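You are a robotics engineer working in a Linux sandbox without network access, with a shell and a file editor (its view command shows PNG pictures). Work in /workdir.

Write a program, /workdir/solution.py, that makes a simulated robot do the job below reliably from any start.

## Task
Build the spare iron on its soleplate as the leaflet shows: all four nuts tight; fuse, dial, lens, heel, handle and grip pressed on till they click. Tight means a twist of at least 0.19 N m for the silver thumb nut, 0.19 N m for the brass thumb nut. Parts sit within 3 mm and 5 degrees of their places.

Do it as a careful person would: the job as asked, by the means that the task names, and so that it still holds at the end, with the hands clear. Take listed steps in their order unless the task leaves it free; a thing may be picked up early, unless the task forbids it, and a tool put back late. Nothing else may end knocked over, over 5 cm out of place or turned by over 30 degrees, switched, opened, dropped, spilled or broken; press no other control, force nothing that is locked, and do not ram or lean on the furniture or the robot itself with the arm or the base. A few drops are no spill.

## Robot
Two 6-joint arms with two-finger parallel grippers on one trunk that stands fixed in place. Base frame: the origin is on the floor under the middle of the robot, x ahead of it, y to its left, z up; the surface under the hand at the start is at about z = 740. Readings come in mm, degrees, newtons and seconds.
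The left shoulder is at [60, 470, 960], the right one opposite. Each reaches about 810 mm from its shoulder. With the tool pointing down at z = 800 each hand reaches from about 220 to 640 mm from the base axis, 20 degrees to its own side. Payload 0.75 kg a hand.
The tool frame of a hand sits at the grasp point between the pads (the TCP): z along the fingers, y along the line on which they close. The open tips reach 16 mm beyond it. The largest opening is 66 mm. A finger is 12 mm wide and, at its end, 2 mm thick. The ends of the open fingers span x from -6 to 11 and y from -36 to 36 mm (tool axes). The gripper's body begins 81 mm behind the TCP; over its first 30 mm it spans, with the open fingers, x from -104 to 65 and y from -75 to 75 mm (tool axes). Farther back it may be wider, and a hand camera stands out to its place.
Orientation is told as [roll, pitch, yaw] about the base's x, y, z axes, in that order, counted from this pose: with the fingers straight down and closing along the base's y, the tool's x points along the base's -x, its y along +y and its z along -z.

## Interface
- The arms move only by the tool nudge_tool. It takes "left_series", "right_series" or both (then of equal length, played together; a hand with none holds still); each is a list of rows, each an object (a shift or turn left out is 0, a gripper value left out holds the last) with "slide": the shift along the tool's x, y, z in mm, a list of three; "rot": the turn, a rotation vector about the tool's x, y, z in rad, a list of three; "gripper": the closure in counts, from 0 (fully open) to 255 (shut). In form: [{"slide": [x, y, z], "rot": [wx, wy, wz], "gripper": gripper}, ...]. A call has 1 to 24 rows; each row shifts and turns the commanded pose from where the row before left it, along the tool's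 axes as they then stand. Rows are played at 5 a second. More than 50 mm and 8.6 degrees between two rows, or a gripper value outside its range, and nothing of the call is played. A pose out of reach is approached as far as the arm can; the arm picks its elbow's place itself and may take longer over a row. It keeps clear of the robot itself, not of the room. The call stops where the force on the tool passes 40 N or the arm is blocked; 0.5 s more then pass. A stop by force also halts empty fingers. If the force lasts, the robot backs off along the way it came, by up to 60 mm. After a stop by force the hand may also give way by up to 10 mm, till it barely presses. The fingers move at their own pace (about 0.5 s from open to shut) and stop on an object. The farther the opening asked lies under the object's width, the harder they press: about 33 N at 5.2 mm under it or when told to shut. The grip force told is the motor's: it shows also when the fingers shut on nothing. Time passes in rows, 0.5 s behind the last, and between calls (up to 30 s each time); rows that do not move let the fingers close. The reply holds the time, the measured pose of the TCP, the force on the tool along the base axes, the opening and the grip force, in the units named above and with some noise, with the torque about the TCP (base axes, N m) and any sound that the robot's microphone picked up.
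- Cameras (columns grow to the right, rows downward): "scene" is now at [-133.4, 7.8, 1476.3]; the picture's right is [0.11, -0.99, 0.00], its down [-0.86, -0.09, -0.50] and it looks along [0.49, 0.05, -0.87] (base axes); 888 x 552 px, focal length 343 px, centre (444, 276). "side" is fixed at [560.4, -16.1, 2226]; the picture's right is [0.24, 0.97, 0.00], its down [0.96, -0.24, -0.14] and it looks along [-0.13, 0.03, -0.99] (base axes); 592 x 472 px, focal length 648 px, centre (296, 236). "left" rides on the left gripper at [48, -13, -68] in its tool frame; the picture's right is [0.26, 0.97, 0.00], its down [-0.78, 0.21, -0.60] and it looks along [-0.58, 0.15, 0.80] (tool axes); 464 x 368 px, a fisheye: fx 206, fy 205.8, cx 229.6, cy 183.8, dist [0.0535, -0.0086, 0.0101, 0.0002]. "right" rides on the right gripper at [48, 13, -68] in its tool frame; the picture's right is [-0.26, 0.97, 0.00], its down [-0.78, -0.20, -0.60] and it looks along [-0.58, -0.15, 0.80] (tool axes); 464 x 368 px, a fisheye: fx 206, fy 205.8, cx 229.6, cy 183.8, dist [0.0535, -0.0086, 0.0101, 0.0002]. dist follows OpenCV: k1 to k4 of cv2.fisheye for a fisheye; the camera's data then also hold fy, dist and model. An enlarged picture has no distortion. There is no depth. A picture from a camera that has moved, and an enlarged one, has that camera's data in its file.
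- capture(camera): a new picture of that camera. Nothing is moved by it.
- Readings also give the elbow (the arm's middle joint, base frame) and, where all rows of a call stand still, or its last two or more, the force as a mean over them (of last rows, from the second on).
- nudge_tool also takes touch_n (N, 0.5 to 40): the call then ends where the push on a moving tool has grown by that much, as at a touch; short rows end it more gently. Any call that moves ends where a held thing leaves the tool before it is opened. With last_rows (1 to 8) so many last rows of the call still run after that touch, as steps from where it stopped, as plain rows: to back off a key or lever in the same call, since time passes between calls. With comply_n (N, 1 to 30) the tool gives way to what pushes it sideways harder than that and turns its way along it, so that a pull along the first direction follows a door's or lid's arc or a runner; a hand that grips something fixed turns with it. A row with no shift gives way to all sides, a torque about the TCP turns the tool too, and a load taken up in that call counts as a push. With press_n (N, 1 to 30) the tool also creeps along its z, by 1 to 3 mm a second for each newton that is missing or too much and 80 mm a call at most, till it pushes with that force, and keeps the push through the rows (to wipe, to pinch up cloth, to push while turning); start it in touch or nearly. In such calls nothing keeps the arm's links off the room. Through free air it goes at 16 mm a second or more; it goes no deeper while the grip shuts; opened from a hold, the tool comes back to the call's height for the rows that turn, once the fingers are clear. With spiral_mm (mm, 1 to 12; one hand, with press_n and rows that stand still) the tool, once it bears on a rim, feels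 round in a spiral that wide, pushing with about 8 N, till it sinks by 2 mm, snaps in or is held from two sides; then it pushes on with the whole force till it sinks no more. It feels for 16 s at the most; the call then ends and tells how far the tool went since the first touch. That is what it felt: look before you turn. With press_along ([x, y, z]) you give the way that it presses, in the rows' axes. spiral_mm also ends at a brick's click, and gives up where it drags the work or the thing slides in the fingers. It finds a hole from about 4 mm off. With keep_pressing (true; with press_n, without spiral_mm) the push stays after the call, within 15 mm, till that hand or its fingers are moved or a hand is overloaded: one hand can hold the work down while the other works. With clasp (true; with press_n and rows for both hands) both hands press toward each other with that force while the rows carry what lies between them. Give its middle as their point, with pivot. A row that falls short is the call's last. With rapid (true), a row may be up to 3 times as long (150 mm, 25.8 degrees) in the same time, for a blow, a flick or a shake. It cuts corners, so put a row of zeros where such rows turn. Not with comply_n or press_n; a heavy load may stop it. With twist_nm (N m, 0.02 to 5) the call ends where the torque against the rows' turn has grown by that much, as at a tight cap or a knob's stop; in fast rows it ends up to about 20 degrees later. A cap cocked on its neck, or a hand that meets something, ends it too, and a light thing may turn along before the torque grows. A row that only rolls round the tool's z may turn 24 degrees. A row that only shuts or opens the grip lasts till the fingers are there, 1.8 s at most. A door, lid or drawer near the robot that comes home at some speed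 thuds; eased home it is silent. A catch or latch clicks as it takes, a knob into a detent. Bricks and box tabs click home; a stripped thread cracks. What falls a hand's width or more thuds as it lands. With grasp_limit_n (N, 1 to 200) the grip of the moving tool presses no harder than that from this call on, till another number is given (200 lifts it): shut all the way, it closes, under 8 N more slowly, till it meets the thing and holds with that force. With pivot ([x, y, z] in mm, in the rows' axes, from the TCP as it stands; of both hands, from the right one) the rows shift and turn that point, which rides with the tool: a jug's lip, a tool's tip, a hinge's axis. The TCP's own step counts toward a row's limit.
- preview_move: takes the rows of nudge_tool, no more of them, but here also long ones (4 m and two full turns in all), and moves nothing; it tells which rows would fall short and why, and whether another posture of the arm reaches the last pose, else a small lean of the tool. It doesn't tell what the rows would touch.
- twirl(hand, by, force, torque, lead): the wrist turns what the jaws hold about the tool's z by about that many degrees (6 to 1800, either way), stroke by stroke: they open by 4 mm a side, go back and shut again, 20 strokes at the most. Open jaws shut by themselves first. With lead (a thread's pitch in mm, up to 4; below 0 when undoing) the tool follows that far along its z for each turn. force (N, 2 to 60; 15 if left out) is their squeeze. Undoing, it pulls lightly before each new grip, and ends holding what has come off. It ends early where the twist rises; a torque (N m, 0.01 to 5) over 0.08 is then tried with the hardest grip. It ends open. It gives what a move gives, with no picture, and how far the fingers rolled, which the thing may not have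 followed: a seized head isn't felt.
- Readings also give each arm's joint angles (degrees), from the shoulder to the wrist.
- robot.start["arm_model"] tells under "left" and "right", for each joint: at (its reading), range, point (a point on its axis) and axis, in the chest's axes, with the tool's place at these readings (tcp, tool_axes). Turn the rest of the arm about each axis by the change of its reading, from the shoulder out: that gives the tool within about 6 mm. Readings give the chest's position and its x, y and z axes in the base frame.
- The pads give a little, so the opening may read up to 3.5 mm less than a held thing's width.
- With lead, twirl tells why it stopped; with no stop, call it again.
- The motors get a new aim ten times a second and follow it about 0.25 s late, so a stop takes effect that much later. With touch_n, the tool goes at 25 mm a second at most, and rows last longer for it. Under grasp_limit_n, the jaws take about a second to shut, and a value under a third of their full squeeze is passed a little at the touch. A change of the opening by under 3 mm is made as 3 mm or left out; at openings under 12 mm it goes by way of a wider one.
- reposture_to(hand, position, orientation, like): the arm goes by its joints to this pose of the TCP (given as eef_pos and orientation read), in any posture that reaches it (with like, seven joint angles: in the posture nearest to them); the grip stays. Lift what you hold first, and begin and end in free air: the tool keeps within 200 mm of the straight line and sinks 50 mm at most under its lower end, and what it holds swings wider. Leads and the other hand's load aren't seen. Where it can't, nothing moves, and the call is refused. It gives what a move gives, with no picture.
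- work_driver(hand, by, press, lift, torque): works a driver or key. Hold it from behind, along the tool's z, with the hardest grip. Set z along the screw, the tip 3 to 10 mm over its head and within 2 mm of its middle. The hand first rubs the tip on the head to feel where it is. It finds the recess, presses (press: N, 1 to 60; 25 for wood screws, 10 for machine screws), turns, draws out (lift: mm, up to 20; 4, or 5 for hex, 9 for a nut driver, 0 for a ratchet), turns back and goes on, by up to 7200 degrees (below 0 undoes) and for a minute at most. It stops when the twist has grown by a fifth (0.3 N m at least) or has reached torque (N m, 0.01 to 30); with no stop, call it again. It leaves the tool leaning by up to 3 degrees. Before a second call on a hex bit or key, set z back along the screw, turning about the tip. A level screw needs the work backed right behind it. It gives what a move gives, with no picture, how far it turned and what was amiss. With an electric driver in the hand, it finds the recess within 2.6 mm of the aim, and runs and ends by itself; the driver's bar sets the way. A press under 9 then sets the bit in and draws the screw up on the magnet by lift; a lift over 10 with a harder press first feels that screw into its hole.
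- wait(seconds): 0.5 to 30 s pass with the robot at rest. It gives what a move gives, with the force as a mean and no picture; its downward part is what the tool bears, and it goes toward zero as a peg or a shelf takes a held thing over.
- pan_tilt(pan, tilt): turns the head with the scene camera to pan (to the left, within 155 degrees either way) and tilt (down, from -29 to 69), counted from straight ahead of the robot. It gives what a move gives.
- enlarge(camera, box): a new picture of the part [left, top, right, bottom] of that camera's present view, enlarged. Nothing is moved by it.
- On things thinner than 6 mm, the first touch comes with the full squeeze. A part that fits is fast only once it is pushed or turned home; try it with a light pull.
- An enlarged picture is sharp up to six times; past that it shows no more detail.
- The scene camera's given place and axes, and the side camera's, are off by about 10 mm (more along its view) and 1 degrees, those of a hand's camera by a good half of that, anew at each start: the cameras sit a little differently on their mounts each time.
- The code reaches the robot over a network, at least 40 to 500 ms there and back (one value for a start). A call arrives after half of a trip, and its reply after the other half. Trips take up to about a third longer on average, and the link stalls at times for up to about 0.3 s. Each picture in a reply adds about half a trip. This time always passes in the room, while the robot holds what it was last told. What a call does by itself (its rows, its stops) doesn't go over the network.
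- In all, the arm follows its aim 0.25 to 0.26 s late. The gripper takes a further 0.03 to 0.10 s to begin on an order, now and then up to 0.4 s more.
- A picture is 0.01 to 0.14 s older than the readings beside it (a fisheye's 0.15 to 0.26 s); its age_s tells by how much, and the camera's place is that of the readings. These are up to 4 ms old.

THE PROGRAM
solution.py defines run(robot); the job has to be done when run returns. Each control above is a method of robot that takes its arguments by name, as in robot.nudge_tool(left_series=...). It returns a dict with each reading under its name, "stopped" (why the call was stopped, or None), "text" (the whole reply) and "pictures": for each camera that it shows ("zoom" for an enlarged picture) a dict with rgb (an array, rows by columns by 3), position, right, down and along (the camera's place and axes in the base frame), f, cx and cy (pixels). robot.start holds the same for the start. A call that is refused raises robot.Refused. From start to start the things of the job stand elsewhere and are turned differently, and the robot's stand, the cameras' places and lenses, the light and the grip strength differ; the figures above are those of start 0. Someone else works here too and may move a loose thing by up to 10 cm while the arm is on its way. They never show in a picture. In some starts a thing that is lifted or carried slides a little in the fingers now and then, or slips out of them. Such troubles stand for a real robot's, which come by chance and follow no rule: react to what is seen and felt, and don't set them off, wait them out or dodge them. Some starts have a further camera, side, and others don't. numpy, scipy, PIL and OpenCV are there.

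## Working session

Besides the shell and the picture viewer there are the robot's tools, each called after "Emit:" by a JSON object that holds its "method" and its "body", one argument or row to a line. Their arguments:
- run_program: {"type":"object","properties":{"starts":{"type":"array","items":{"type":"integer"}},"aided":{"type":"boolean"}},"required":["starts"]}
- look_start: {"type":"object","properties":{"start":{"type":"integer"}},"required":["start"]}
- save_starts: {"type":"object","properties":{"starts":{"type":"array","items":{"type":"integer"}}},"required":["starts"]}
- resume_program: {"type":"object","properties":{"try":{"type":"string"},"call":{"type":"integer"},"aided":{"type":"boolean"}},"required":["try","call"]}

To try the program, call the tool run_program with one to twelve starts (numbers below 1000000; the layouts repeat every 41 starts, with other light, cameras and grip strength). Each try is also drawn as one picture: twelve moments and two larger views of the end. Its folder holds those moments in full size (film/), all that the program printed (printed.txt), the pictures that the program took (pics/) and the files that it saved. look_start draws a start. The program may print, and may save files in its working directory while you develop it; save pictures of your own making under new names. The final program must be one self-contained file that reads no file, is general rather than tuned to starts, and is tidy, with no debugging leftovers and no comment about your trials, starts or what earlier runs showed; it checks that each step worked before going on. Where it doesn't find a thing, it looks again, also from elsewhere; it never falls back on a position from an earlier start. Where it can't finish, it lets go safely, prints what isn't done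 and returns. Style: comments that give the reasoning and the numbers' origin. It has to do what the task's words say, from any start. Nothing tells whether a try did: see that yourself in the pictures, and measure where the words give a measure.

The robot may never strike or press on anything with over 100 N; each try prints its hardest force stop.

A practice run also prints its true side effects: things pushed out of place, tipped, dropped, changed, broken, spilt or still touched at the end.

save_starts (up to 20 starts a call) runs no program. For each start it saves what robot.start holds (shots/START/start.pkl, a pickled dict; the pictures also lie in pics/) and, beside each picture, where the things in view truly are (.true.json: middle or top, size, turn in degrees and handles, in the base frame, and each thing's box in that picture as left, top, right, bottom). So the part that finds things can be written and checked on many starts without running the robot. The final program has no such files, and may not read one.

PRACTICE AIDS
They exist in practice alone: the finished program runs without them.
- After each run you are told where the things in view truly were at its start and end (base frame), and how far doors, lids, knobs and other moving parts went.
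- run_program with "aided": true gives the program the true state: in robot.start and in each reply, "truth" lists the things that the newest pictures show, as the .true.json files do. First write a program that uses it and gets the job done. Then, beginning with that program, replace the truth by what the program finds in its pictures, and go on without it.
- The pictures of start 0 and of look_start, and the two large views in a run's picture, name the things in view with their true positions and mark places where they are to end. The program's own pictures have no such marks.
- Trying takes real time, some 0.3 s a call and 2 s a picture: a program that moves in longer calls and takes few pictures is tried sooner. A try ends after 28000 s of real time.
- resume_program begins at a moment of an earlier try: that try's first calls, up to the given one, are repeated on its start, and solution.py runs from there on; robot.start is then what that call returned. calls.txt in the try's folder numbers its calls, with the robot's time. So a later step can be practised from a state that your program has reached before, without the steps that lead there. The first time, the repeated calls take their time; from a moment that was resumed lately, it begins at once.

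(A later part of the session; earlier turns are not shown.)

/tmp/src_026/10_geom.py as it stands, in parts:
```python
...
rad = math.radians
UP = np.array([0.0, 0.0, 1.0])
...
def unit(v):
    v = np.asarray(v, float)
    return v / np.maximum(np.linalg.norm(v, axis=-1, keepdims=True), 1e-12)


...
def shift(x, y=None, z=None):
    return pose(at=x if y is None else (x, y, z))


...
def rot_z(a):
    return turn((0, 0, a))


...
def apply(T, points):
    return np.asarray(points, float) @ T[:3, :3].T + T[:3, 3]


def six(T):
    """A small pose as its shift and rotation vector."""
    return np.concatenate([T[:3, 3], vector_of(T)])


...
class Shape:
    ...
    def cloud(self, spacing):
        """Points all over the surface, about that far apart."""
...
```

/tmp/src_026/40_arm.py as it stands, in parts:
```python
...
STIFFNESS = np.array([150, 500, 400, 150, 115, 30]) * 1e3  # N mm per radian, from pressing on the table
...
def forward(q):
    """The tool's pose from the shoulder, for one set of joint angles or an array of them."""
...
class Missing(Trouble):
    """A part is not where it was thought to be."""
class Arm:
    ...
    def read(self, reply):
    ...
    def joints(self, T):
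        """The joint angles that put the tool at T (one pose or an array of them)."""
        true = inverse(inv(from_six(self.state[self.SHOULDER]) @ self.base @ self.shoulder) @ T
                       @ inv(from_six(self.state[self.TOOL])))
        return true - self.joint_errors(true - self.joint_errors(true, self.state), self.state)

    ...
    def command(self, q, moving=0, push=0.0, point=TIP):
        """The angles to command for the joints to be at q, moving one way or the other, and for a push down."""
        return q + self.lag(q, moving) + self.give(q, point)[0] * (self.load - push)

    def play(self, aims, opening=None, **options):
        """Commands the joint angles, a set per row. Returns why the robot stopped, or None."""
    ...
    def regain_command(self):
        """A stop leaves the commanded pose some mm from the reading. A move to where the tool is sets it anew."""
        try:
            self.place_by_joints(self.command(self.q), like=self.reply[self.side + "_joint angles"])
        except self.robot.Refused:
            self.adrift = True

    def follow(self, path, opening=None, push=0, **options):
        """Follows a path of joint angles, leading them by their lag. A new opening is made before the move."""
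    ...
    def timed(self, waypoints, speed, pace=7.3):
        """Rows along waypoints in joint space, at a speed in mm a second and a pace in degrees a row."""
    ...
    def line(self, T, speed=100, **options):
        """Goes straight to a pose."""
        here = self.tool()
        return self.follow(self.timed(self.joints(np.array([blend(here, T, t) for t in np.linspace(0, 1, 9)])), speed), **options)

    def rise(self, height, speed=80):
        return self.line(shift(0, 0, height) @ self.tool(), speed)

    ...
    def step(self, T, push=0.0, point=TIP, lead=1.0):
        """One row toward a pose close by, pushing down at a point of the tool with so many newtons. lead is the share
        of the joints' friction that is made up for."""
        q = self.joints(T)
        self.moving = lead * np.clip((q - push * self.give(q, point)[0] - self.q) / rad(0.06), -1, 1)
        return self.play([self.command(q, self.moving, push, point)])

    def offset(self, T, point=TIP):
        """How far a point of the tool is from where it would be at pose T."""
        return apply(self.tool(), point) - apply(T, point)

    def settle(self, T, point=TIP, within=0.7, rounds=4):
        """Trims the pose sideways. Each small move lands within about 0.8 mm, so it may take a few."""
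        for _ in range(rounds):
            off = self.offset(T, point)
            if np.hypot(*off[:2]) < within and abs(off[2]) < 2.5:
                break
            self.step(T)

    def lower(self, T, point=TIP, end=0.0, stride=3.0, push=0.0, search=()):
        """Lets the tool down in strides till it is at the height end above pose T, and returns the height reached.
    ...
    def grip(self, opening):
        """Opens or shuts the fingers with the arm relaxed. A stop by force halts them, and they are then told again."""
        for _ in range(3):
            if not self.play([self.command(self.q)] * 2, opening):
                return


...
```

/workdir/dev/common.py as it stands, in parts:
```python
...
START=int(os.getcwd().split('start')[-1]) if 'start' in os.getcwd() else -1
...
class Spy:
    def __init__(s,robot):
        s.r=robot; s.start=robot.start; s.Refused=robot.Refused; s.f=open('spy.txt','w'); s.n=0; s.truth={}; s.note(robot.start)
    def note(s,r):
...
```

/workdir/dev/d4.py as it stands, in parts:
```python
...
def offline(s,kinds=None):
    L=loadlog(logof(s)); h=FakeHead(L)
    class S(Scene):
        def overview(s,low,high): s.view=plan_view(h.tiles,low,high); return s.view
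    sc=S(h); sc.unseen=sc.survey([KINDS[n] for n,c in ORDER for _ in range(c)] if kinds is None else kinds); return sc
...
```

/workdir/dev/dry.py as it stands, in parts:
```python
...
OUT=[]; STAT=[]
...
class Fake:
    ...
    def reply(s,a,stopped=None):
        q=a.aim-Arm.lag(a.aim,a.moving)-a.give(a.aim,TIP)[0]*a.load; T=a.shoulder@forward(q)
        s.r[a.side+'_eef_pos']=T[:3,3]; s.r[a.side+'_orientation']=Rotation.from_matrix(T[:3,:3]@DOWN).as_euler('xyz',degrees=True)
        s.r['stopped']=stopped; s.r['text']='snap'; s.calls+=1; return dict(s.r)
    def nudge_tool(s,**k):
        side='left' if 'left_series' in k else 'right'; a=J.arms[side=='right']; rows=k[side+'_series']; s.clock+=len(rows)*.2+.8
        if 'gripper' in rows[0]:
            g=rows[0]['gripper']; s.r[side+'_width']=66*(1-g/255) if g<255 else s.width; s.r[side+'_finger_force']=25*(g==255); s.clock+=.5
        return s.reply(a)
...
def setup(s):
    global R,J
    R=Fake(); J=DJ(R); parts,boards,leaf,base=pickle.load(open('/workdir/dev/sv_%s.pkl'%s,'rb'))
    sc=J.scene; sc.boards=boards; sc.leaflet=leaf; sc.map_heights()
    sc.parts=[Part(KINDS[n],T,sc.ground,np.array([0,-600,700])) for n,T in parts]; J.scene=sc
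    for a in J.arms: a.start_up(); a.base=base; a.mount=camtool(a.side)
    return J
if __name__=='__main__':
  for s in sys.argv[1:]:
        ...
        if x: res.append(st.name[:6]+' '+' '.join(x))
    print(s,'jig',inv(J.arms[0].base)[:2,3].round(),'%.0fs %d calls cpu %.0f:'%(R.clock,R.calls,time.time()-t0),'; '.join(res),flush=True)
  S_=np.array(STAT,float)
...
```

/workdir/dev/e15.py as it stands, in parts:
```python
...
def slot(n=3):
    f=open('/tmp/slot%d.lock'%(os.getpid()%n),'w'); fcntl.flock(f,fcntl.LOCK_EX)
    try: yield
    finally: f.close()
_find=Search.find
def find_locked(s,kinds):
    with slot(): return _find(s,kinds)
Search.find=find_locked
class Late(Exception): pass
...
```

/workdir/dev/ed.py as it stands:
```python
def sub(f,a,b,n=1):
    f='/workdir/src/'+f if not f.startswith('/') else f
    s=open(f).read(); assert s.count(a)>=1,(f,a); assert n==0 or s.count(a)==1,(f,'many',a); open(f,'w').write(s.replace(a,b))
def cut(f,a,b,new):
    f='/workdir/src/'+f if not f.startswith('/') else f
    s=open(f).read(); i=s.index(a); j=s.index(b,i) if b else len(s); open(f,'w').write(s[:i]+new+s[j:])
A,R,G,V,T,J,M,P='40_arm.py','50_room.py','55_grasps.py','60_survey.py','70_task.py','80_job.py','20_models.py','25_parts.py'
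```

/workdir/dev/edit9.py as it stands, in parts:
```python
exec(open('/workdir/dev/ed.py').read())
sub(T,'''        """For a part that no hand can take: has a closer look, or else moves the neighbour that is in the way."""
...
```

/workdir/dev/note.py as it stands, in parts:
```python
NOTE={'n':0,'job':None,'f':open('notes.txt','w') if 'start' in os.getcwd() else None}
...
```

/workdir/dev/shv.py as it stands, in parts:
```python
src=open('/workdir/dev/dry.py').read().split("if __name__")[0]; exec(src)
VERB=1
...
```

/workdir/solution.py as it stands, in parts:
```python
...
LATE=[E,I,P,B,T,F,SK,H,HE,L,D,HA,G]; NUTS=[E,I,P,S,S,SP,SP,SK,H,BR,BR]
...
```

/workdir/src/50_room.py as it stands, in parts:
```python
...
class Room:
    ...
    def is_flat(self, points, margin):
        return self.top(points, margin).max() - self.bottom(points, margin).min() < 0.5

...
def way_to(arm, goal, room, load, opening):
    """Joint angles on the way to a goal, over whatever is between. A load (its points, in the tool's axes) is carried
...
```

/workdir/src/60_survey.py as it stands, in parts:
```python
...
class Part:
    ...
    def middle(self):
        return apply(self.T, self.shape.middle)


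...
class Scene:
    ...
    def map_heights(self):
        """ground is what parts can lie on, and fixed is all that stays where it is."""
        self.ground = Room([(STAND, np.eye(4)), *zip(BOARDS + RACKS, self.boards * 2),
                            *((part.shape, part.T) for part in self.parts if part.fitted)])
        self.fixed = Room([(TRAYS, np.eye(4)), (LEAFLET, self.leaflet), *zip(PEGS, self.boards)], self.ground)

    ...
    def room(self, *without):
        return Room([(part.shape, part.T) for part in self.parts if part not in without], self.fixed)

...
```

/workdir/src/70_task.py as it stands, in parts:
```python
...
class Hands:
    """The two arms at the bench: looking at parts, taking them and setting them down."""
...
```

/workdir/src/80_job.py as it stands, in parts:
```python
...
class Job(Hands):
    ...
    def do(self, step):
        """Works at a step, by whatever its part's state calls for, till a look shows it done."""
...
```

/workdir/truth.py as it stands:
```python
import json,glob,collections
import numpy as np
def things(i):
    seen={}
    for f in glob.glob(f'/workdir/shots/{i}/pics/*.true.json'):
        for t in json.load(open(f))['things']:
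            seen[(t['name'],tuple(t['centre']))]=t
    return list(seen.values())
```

```bash
cd /workdir; cat >> dev/note.py <<'E'
def pack(v):
    d={k:x for k,x in v.__dict__.items() if k in('T','f','centre','dist','gains','q','size','seen')}; d['png']=cv2.imencode('.png',v.rgb)[1]; return d
def dump(name,views,**k):
    job=NOTE['job']; sc=job.scene; arm=job.active; os.makedirs('pk',exist_ok=True)
    k.update(views=[pack(v) for v in views],parts=[(p.name,p.T,p.fitted) for p in sc.parts],boards=sc.boards,leaflet=sc.leaflet,base=sc.head.base,
             tool=arm and arm.tool(),width=arm and arm.width,in_hand=job.in_hand,as_taken=job.as_taken,truth=job.robot.last)
    pickle.dump(k,open('pk/%s.pkl'%name,'wb'))
_note0=note
def note(tag,who,*a):
    _note0(tag,who,*a)
    if tag in('hold','examine') and isinstance(a[0],Fit): dump('%03d'%NOTE['n'],a[1],tag=tag,name_=who.name,prior=who.T,doubt=who.doubt,found=a[0].T,fitted=who.fitted)
E
python3 - <<'E'
exec(open('/workdir/dev/ed.py').read())
f='/workdir/dev/common.py'
sub(f,"s.truth={}; s.note","s.truth={}; s.last=[]; s.note")
sub(f,"        if t:\n","        if t:\n            s.last=t if isinstance(t,list) else t.get('things',[])\n")
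f='/workdir/dev/e15.py'
sub(f,"    with slot(): return _find(s,kinds)\n","""    NOTE['s']=NOTE.get('s',0)+1
    if kinds and (NOTE['s']>1): dump('s%03d'%NOTE['s'],[s.view],kinds=[k.name for k in kinds])
    n=len(s.scene.parts)
    with slot(): left=_find(s,kinds)
    if kinds and NOTE['s']>1: note('search','s%03d'%NOTE['s'],*['%s %.2f/%.2f at %s up %s'%(p.name,p.found.support,p.fill,p.middle().round(),p.T[2,:3].round(1)) for p in s.scene.parts[n:]])
    return left
""")
E
cat > dev/e16.py <<'E'
RNG=np.random.default_rng(START+5)
TRUE={'fuse':'red fuse','lens':'orange lamp lens','terminal block':'white terminal block','hood':'cream hood'}
def truth_of(job,*names):
    job.robot.capture(camera=job.active.side)
    return [[(np.array(x['centre']),x['tilt']) for x in job.robot.last if x['name']==TRUE.get(n)][:1] for n in names]
def give3(q,point):
    pts=(forward(q+1e-5*np.eye(7,6))@(*point,1))[:,:3]; return (pts[:6]-pts[6])/1e-5/STIFFNESS[:,None]
def builtin(arm,n,r):
    down=arm.tool()[:3,:3].T@(0,0,-1); t0=arm.reply['clock']
    arm.read(arm.robot.nudge_tool(**{arm.side+'_series':[{'slide':[0,0,0]}]*2},press_n=n,spiral_mm=r,press_along=down.round(4).tolist()))
    txt=' '.join(l for l in arm.reply['text'].splitlines() if not l.startswith(('left_','right_','chest','head','clock')))[:330]
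    note('builtin','',arm.reply['clock']-t0,arm.force,txt)
    arm.aim=arm.q.copy()
def drag(arm,goal,point):
    top=arm.offset(goal,point)[2]; a=np.linspace(0,1,37)**.5; P=np.column_stack([3.8*a*np.cos(a*15),3.8*a*np.sin(a*15),0*a])
    for k in range(1,37,4):
        aims=[]
        for j in range(k,k+4):
            q=arm.joints(shift(P[j]+(top-1)*UP)@goal); prev=arm.joints(shift(P[j-1]+(top-1)*UP)@goal); F=1.5*unit(P[j]-P[j-1])-4*UP
            aims.append(arm.command(q,np.clip((q-prev)/rad(.03),-1,1))+give3(q,point)@(arm.base[:3,:3].T@F))
        arm.play(aims); o=arm.offset(goal,point); note(' drag','',P[k+3],o); 
        if o[2]<top-1.8: break
def peck(arm,goal,point):
    top=arm.offset(goal,point)[2]
    for a in np.arange(6)*math.pi/3:
        G=shift(2.4*math.cos(a),2.4*math.sin(a),0)@goal
        arm.step(shift(0,0,top+3)@goal); arm.step(shift(0,0,top+2.5)@G); arm.step(shift(0,0,top-1)@G,5,point)
        o=arm.offset(goal,point); note(' peck','',(G-goal)[:3,3],o)
        if o[2]<top-1.8: break
_enter=Job.enter
def enter_exp(self,step,goal,point,rise):
    arm=self.active
    if step.name not in EXP.get(START,()) or getattr(step,'exp',0): return _enter(self,step,goal,point,rise)
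    step.exp=1
    def tell(tag):
        o=arm.offset(goal,point); t=truth_of(self,step.name,step.guide)
        note('EXP',step,tag,o,'true',t[0] and t[1] and ((t[0][0][0]-t[1][0][0]).round(1),t[0][0][1]),arm.clicked)
    for m in (('none','s4','drag','s4','peck','s6','drag','s4','peck','final') if step.name!='grip' else ('none','s4','drag','s4','peck','final')):
        a=RNG.uniform(0,6.28); G=shift(np.array([math.cos(a),math.sin(a),0])*(0 if m=='none' else 3.0))@goal
        arm.settle(shift(0,0,step.entry+4)@G,point)
        arm.lower(G,point,-1,2.0); tell(m+' touch')
        if m in('s4','s6','final'): builtin(arm,20 if m=='final' else 3,6 if m=='s6' else 4)
        elif m=='drag': drag(arm,G,point)
        elif m=='peck': peck(arm,G,point)
        else: arm.step(shift(0,0,arm.offset(G,point)[2]-1)@G,5,point)
        tell(m+' after')
        if m in('s4','s6','final'): arm.regain_command()
        if arm.clicked: return True
        h=arm.offset(goal,point)[2]; here=arm.tool()
        for up in (3,6,10): arm.step(shift(0,0,up)@here)
        arm.line(shift(0,0,step.entry+7)@goal,40)
    return _enter(self,step,goal,point,rise)
Job.enter=enter_exp
_go=Hands.go; DROPPED={}
def go_drop(self,goal,opening=None):
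    part,arm=self.held,self.active
    if part is None or DROPPED.get(part.name,0)>=DROPS.get(START,[]).count(part.name): return _go(self,goal,opening)
    DROPPED[part.name]=DROPPED.get(part.name,0)+1
    load=apply(self.in_hand,part.shape.cloud(5.0))
    path=arm.timed(way_to(arm,goal if goal.ndim==1 else arm.joints(goal),self.scene.room(part),load,arm.width),85 if arm.load>5 else 140)
    f=min(RNG.uniform(.15,1.25),1); k=min(int(f*len(path)),len(path)-1)
    arm.follow(path[:max(k,1)]); note('DROP',part,f,apply(arm.tool()@self.in_hand,part.shape.middle))
    if f==1: arm.line(shift(*RNG.normal(0,4,2),0)@arm.tool())
    arm.follow(path[k:k+3] if f<1 else [arm.q],min(self.grasp.width+10,66)); arm.rise(15); arm.grip(0)
    raise Missing('the part slipped out of the fingers (test)')
Hands.go=go_drop
E
cat > dev/plans.py <<'E'
E,I,P,S,B,T,SP,F,SK,H,BR,HE,L,D,HA,G='element','insulator','pressure plate','silver nut','terminal block','thermostat','spacer','fuse','skirt','hood','brass nut','heel','lens','dial','handle','grip'
LIMIT=1500
X=[B,F,SK,H,L,HA,G]; EARLY=[E,I,P,B,T,SP,F]; LATE=[SK,H,HE,L,HA,G]
PLANS={9:X,37:X,5:X,33:X,7:[SK,H,HE,L],0:EARLY+[S],13:EARLY,24:[E,I,P,S,S,B,T],3:LATE+[BR],19:LATE,30:LATE,35:[SK,H,HA,G,BR]}
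EXP={9:(F,L,G),37:(F,L,G),5:(F,L,G),33:(F,L,G),7:(L,)}
DROPS={0:[E,P,B,T,SP,F,S],13:[I,P,B,T,SP,F,F],24:[S,S,S,T,B],3:[SK,HE,L,HA,G,BR],19:[H,HE,L,HA,HA,G],30:[SK,H,HE,L,HA,G],35:[HA,HA,G,G,BR,BR]}
E
cat /tmp/s1.txt /tmp/s2.txt | cut -c1-250 | grep -v "\[\]$"; grep -c start /tmp/s1.txt /tmp/s2.txt
```

```text
start 2 12s 501  [] low: dial 0.82/0.47 0.1 ['lens d[ 6. -4. -7.] tilt 1/0 dyaw 0']
start 6 11s 501  [] low:  -0.1 ['spacer d[-2.  1.  3.] tilt 78/90 dyaw 0']
start 8 12s 517  [] low: dial 0.82/0.47 silve 0.72/0.44 brass 0.77/0.40 0.1 ['terminal block d[-1.  1.  1.] tilt 9/0 dyaw 0']
start 16 17s 585  [] low: dial 0.82/0.49 1.0 ['fuse d[-2. -1.  2.] tilt 10/0 dyaw 9']
start 22 18s 678  [] low: silve 0.71/0.48 1.1 ['lens d[0. 0. 1.] tilt 90/0 dyaw 0']
    DIFF grip 3 mm 2 deg 0.85
start 24 13s 712  [] low:  -0.5 ['silver nut d[-2.  1. -0.] tilt 24/39 dyaw 0']
start 5 14s 461  [] low: silve 0.75/0.42 -0.2 ['terminal block d[-1. -1.  1.] tilt 7/0 dyaw -0', 'lens d[ 4. -4. -7.] tilt 2/0 dyaw 0']
start 7 16s 495  [] low:  0.0 ['lens d[-0.  1.  2.] tilt 14/0 dyaw 0']
    DIFF grip 6 mm 2 deg 0.84
    DIFF handle 5 mm 1 deg 0.66
    DIFF heel 3 mm 1 deg 0.74
start 21 15s 579  [] low:  -0.6 ['lens d[-1.  0.  2.] tilt 14/0 dyaw 0']
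/tmp/s1.txt:13
/tmp/s2.txt:12
```

```bash
cd /workdir; export OMP_NUM_THREADS=1 OPENBLAS_NUM_THREADS=1; cat > dev/topple.py <<'E'
# dry run with a part lying in a given rest at random places: topple.py NAME REST N starts...
src=open('/workdir/dev/dry.py').read().split("if __name__")[0]; exec(src)
name,ri,N=sys.argv[1],[int(x) for x in sys.argv[2].split(',')],int(sys.argv[3]); rng=np.random.default_rng(1)
for s in sys.argv[4:]:
  for k in range(N):
    J=setup(s); st=[x for x in J.steps if x.name==name][0]
    for x in J.steps[:J.steps.index(st)]:
        p=[p for p in J.scene.parts if p.kind is x.kind and not p.fitted][0]; p.T=x.home; p.fitted=True; x.part=p
    J.scene.map_heights(); p=[p for p in J.scene.parts if p.kind is st.kind and not p.fitted][0]; room=J.scene.room(p); r=ri[k%len(ri)]; way=np.sign(p.middle()[0])
    while True:
        T=rot_z(rng.uniform(0,6.3))@st.kind.rests[r]; T=shift(way*rng.uniform(0,330),rng.uniform(-150,100),0)@shift(-apply(T,p.shape.middle)*(1,1,0))@T; pts=apply(T,p.shape.cloud(4.0))
        if room.is_flat(pts,1): break
    p.T=shift(0,0,room.top(pts,1).max())@T; at=p.middle(); OUT.clear(); J.step=st; t0=time.time(); c0=R.clock
    try: J.do(st); res='ok'
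    except (Trouble,SystemError) as e: res='FAIL'
    print(s,name,'rest',r,at.round(),res,'picks',sum(t=='width' for t,w,a,l in OUT),'cost',[round(a[0],1) for t,w,a,l in OUT if t=='route' and a][:4],[l.split(None,1)[1][:70] for t,w,a,l in OUT if t in('TROUBLE','CLOSE','shove')][:2],'cpu %.0f'%(time.time()-t0),flush=True)
E
sleep 120; cat /tmp/s1.txt /tmp/s2.txt | cut -c1-250 | grep -v "\[\]$" | grep -A2 "start \(2[5-9]\|3[0-9]\)"; grep -c start /tmp/s1.txt /tmp/s2.txt; python3 - <<'E'
import pickle,numpy as np
np.set_printoptions(precision=1,suppress=True)
for s,n in((2,'lens'),(22,'lens'),(7,'grip'),(7,'handle')):
    print(s,[(T[:3,3],T[2,:3]) for m,T in pickle.load(open('/workdir/dev/sv_%d.pkl'%s,'rb'))[0] if m==n])
E
```

```text
start 30 14s 781  [] low: dial 0.82/0.50 -0.9 ['spacer d[-2.  1.  2.] tilt 99/90 dyaw 0']
    DIFF grip 7 mm 2 deg 0.86
    DIFF heel 7 mm 1 deg 0.67
start 36 12s 848  [] low: dial 0.82/0.45 -0.7 ['thermostat d[ 4.  2. -2.] tilt 7/17 dyaw -0']
    DIFF grip 3 mm 2 deg 0.83
start 5 14s 461  [] low: silve 0.75/0.42 -0.2 ['terminal block d[-1. -1.  1.] tilt 7/0 dyaw -0', 'lens d[ 4. -4. -7.] tilt 2/0 dyaw 0']
--
start 27 18s 663  [] low:  0.1 ['spacer d[-2.  1.  2.] tilt 82/90 dyaw 0', 'lens d[ 5. -3. -7.] tilt 2/0 dyaw 0']
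start 29 17s 697  [] low: dial 0.81/0.49 0.6 ['fuse d[-2. -0.  2.] tilt 8/0 dyaw 9', 'lens d[0. 0. 1.] tilt 90/0 dyaw 0']
start 37 13s 799  [] low: handl 0.67/0.45 -0.4 ['lens d[ 1. -0.  0.] tilt 87/130 dyaw 0']
/tmp/s1.txt:20
/tmp/s2.txt:20
2 [(array([456.5, -75.8,   0.2]), array([0., 0., 1.]))]
22 [(array([467.2,  11.2,   7.1]), array([-1.,  0.,  0.]))]
7 [(array([-342.9, -168.1,   15.2]), array([-0.,  0.,  1.]))]
7 [(array([ 229.1, -180.7,    8. ]), array([0., 0., 1.]))]
```

```bash
cd /workdir; export OMP_NUM_THREADS=1 OPENBLAS_NUM_THREADS=1; (cat > /tmp/q.py <<'E'
__name__='x'; exec(open('/workdir/dev/d4.py').read())
for s in ('7','30'):
    sc=offline(s); old=pickle.load(open('/workdir/dev/sv_%s.pkl'%s,'rb'))
    print([six(T)[:3] for T in sc.boards],[six(T)[:3] for T in old[1]])
    for p in sc.parts:
        if p.name in('grip','handle','heel','hood','element'): print(s,p.name,p.T[:3,3],p.found.T[:3,3],[T[:3,3] for n,T in old[0] if n==p.name])
E
python3 /tmp/q.py) & python3 dev/topple.py handle 1,2,3,4 6 0 24; wait
```

```text
0 handle rest 1 [ 314. -114.   26.] ok picks 2 cost [np.float64(6.8), np.float64(0.8)] [] cpu 2
0 handle rest 2 [249. -15.  26.] ok picks 2 cost [np.float64(6.8), np.float64(0.1)] [] cpu 2
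0 handle rest 3 [260. -74.  35.] ok picks 3 cost [np.float64(10.9), np.float64(6.1), np.float64(0.1)] [] cpu 6
0 handle rest 4 [239. -15.  35.] ok picks 3 cost [np.float64(10.9), np.float64(6.0), np.float64(0.1)] [] cpu 4
0 handle rest 1 [270.  21.  26.] ok picks 2 cost [np.float64(6.9), np.float64(0.8)] [] cpu 4
0 handle rest 2 [289. -32.  26.] ok picks 2 cost [np.float64(6.5), np.float64(0.1)] [] cpu 2
24 handle rest 1 [276. -80.  26.] ok picks 2 cost [np.float64(7.0), np.float64(1.0)] [] cpu 3
[array([-10.26,   7.66,  -0.  ]), array([-2.97, -2.26,  0.  ])] [array([-7.3 ,  8.16, -0.  ]), array([-0.38, -1.81,  0.  ])]
7 grip [-347.01 -165.5    14.36] [-346.97 -165.53   14.41] [array([-342.91, -168.14,   15.23])]
7 heel [294.48 251.43   9.35] [294.66 252.44   8.49] [array([295.08, 253.87,   9.39])]
7 hood [264.13 -59.7    8.18] [264.29 -58.98   7.23] [array([267.07, -57.2 ,   8.16])]
7 handle [ 225.21 -183.25    8.05] [ 225.29 -182.94    7.51] [array([ 229.11, -180.7 ,    8.04])]
7 element [-367.51  -89.74   14.27] [-366.18  -91.05   16.14] [array([-363.55,  -92.08,   14.36])]
[array([-4.25, -0.37,  0.  ]), array([-4.95,  3.87,  0.  ])] [array([-0.01,  0.88, -0.  ]), array([-1.15,  5.23,  0.  ])]
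30 grip [-346.74 -160.3    14.66] [-347.09 -159.98   14.12] [array([-345.56, -154.13,   15.08])]
30 heel [413.48  89.26  56.27] [413.58  89.46  56.07] [array([418.67,  84.18,  56.25])]
30 hood [261.36 -54.26   7.85] [261.38 -54.17   7.73] [array([264.52, -57.02,   7.96])]
30 handle [ 210.99 -175.03    8.23] [ 210.96 -175.11    8.36] [array([ 212.5 , -176.35,    8.03])]
30 element [-364.4   -83.75   14.5 ] [-364.34  -83.83   14.6 ] [array([-361.41,  -77.03,   14.49])]
24 handle rest 2 [211.  51.  26.] ok picks 3 cost [np.float64(11.0), np.float64(7.0), np.float64(1.0)] [] cpu 7
24 handle rest 3 [292.  15.  35.] ok picks 3 cost [np.float64(11.7), np.float64(7.0), np.float64(1.0)] [] cpu 5
24 handle rest 4 [254. -97.  35.] ok picks 3 cost [np.float64(11.7), np.float64(7.0), np.float64(1.0)] [] cpu 4
24 handle rest 1 [216. -42.  26.] ok picks 2 cost [np.float64(7.5), np.float64(1.0)] [] cpu 4
24 handle rest 2 [277.  32.  26.] ok picks 2 cost [np.float64(7.0), np.float64(1.0)] [] cpu 3
```

```bash
cd /workdir && ls && ls src dev && wc -l src/* && cat dev/plans.py && cat dev/e16.py
```

```text
build.py
dev
mont.py
pics
runs
shots
solution.py
src
start0
truth.py
dev:
a1.py
a10.py
a11.py
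a12.py
a13.py
a14.py
a15.py
a2.py
a3.py
a4.py
a5.py
a6.py
a7.py
a8.py
a9.py
b1.py
b2.py
b3.py
b4.py
b5.py
b6.py
b7.py
b8.py
b9.py
base0.py
benchP.pkl
c1.py
c2.py
c3.py
c4.py
c5.py
cam005.pkl
ckpt.py
common.py
d1.py
d2.py
d3.py
d4.py
d5.py
d6.py
d7.py
drift.py
dry.py
dv.py
e1.py
e10.py
e11.py
e12.py
e13.py
e14.py
e15.py
e16.py
e2.py
e3.py
e4.py
e5.py
e6.py
e7.py
e8.py
e9.py
ed.py
edit1.py
edit2.py
edit3.py
edit4.py
edit5.py
edit6.py
edit7.py
edit8.py
edit9.py
f1.py
f2.py
fingerP.pkl
fits.py
g5.py
g6.py
hm.py
kin0.py
lift.py
mf.py
mnt.py
mnt2.py
mnt3.py
mnt4.py
note.py
parts.pkl
plans.py
plans_024.py
rough.py
shv.py
sp.py
src_024
start0_parts.pkl
stub.py
sv_0.pkl
sv_1.pkl
sv_10.pkl
sv_11.pkl
sv_12.pkl
sv_13.pkl
sv_14.pkl
sv_15.pkl
sv_16.pkl
sv_17.pkl
sv_18.pkl
sv_19.pkl
sv_2.pkl
sv_20.pkl
sv_21.pkl
sv_22.pkl
sv_23.pkl
sv_24.pkl
sv_25.pkl
sv_26.pkl
sv_27.pkl
sv_28.pkl
sv_29.pkl
sv_3.pkl
sv_30.pkl
sv_31.pkl
sv_32.pkl
sv_33.pkl
sv_34.pkl
sv_35.pkl
sv_36.pkl
sv_37.pkl
sv_38.pkl
sv_39.pkl
sv_4.pkl
sv_5.pkl
sv_6.pkl
sv_7.pkl
sv_8.pkl
sv_9.pkl
topple.py
tq.py
tq2.py
trace.py
why.py
why2.py

src:
10_geom.py
20_models.py
25_parts.py
30_vision.py
40_arm.py
50_room.py
55_grasps.py
60_survey.py
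70_task.py
80_job.py
   214 src/10_geom.py
    71 src/20_models.py
    66 src/25_parts.py
   328 src/30_vision.py
   489 src/40_arm.py
   121 src/50_room.py
   359 src/55_grasps.py
   364 src/60_survey.py
   392 src/70_task.py
   372 src/80_job.py
  2776 total
E,I,P,S,B,T,SP,F,SK,H,BR,HE,L,D,HA,G='element','insulator','pressure plate','silver nut','terminal block','thermostat','spacer','fuse','skirt','hood','brass nut','heel','lens','dial','handle','grip'
LIMIT=1500
X=[B,F,SK,H,L,HA,G]; EARLY=[E,I,P,B,T,SP,F]; LATE=[SK,H,HE,L,HA,G]
PLANS={9:X,37:X,5:X,33:X,7:[SK,H,HE,L],0:EARLY+[S],13:EARLY,24:[E,I,P,S,S,B,T],3:LATE+[BR],19:LATE,30:LATE,35:[SK,H,HA,G,BR]}
EXP={9:(F,L,G),37:(F,L,G),5:(F,L,G),33:(F,L,G),7:(L,)}
DROPS={0:[E,P,B,T,SP,F,S],13:[I,P,B,T,SP,F,F],24:[S,S,S,T,B],3:[SK,HE,L,HA,G,BR],19:[H,HE,L,HA,HA,G],30:[SK,H,HE,L,HA,G],35:[HA,HA,G,G,BR,BR]}
RNG=np.random.default_rng(START+5)
TRUE={'fuse':'red fuse','lens':'orange lamp lens','terminal block':'white terminal block','hood':'cream hood'}
def truth_of(job,*names):
    job.robot.capture(camera=job.active.side)
    return [[(np.array(x['centre']),x['tilt']) for x in job.robot.last if x['name']==TRUE.get(n)][:1] for n in names]
def give3(q,point):
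    pts=(forward(q+1e-5*np.eye(7,6))@(*point,1))[:,:3]; return (pts[:6]-pts[6])/1e-5/STIFFNESS[:,None]
def builtin(arm,n,r):
    down=arm.tool()[:3,:3].T@(0,0,-1); t0=arm.reply['clock']
    arm.read(arm.robot.nudge_tool(**{arm.side+'_series':[{'slide':[0,0,0]}]*2},press_n=n,spiral_mm=r,press_along=down.round(4).tolist()))
    txt=' '.join(l for l in arm.reply['text'].splitlines() if not l.startswith(('left_','right_','chest','head','clock')))[:330]
    note('builtin','',arm.reply['clock']-t0,arm.force,txt)
    arm.aim=arm.q.copy()
def drag(arm,goal,point):
    top=arm.offset(goal,point)[2]; a=np.linspace(0,1,37)**.5; P=np.column_stack([3.8*a*np.cos(a*15),3.8*a*np.sin(a*15),0*a])
    for k in range(1,37,4):
        aims=[]
        for j in range(k,k+4):
            q=arm.joints(shift(P[j]+(top-1)*UP)@goal); prev=arm.joints(shift(P[j-1]+(top-1)*UP)@goal); F=1.5*unit(P[j]-P[j-1])-4*UP
            aims.append(arm.command(q,np.clip((q-prev)/rad(.03),-1,1))+give3(q,point)@(arm.base[:3,:3].T@F))
        arm.play(aims); o=arm.offset(goal,point); note(' drag','',P[k+3],o); 
        if o[2]<top-1.8: break
def peck(arm,goal,point):
    top=arm.offset(goal,point)[2]
    for a in np.arange(6)*math.pi/3:
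        G=shift(2.4*math.cos(a),2.4*math.sin(a),0)@goal
        arm.step(shift(0,0,top+3)@goal); arm.step(shift(0,0,top+2.5)@G); arm.step(shift(0,0,top-1)@G,5,point)
        o=arm.offset(goal,point); note(' peck','',(G-goal)[:3,3],o)
        if o[2]<top-1.8: break
_enter=Job.enter
def enter_exp(self,step,goal,point,rise):
    arm=self.active
    if step.name not in EXP.get(START,()) or getattr(step,'exp',0): return _enter(self,step,goal,point,rise)
    step.exp=1
    def tell(tag):
        o=arm.offset(goal,point); t=truth_of(self,step.name,step.guide)
        note('EXP',step,tag,o,'true',t[0] and t[1] and ((t[0][0][0]-t[1][0][0]).round(1),t[0][0][1]),arm.clicked)
    for m in (('none','s4','drag','s4','peck','s6','drag','s4','peck','final') if step.name!='grip' else ('none','s4','drag','s4','peck','final')):
        a=RNG.uniform(0,6.28); G=shift(np.array([math.cos(a),math.sin(a),0])*(0 if m=='none' else 3.0))@goal
        arm.settle(shift(0,0,step.entry+4)@G,point)
        arm.lower(G,point,-1,2.0); tell(m+' touch')
        if m in('s4','s6','final'): builtin(arm,20 if m=='final' else 3,6 if m=='s6' else 4)
        elif m=='drag': drag(arm,G,point)
        elif m=='peck': peck(arm,G,point)
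        else: arm.step(shift(0,0,arm.offset(G,point)[2]-1)@G,5,point)
        tell(m+' after')
        if m in('s4','s6','final'): arm.regain_command()
        if arm.clicked: return True
        h=arm.offset(goal,point)[2]; here=arm.tool()
        for up in (3,6,10): arm.step(shift(0,0,up)@here)
        arm.line(shift(0,0,step.entry+7)@goal,40)
    return _enter(self,step,goal,point,rise)
Job.enter=enter_exp
_go=Hands.go; DROPPED={}
def go_drop(self,goal,opening=None):
    part,arm=self.held,self.active
    if part is None or DROPPED.get(part.name,0)>=DROPS.get(START,[]).count(part.name): return _go(self,goal,opening)
    DROPPED[part.name]=DROPPED.get(part.name,0)+1
    load=apply(self.in_hand,part.shape.cloud(5.0))
    path=arm.timed(way_to(arm,goal if goal.ndim==1 else arm.joints(goal),self.scene.room(part),load,arm.width),85 if arm.load>5 else 140)
    f=min(RNG.uniform(.15,1.25),1); k=min(int(f*len(path)),len(path)-1)
    arm.follow(path[:max(k,1)]); note('DROP',part,f,apply(arm.tool()@self.in_hand,part.shape.middle))
    if f==1: arm.line(shift(*RNG.normal(0,4,2),0)@arm.tool())
    arm.follow(path[k:k+3] if f<1 else [arm.q],min(self.grasp.width+10,66)); arm.rise(15); arm.grip(0)
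    raise Missing('the part slipped out of the fingers (test)')
Hands.go=go_drop
```

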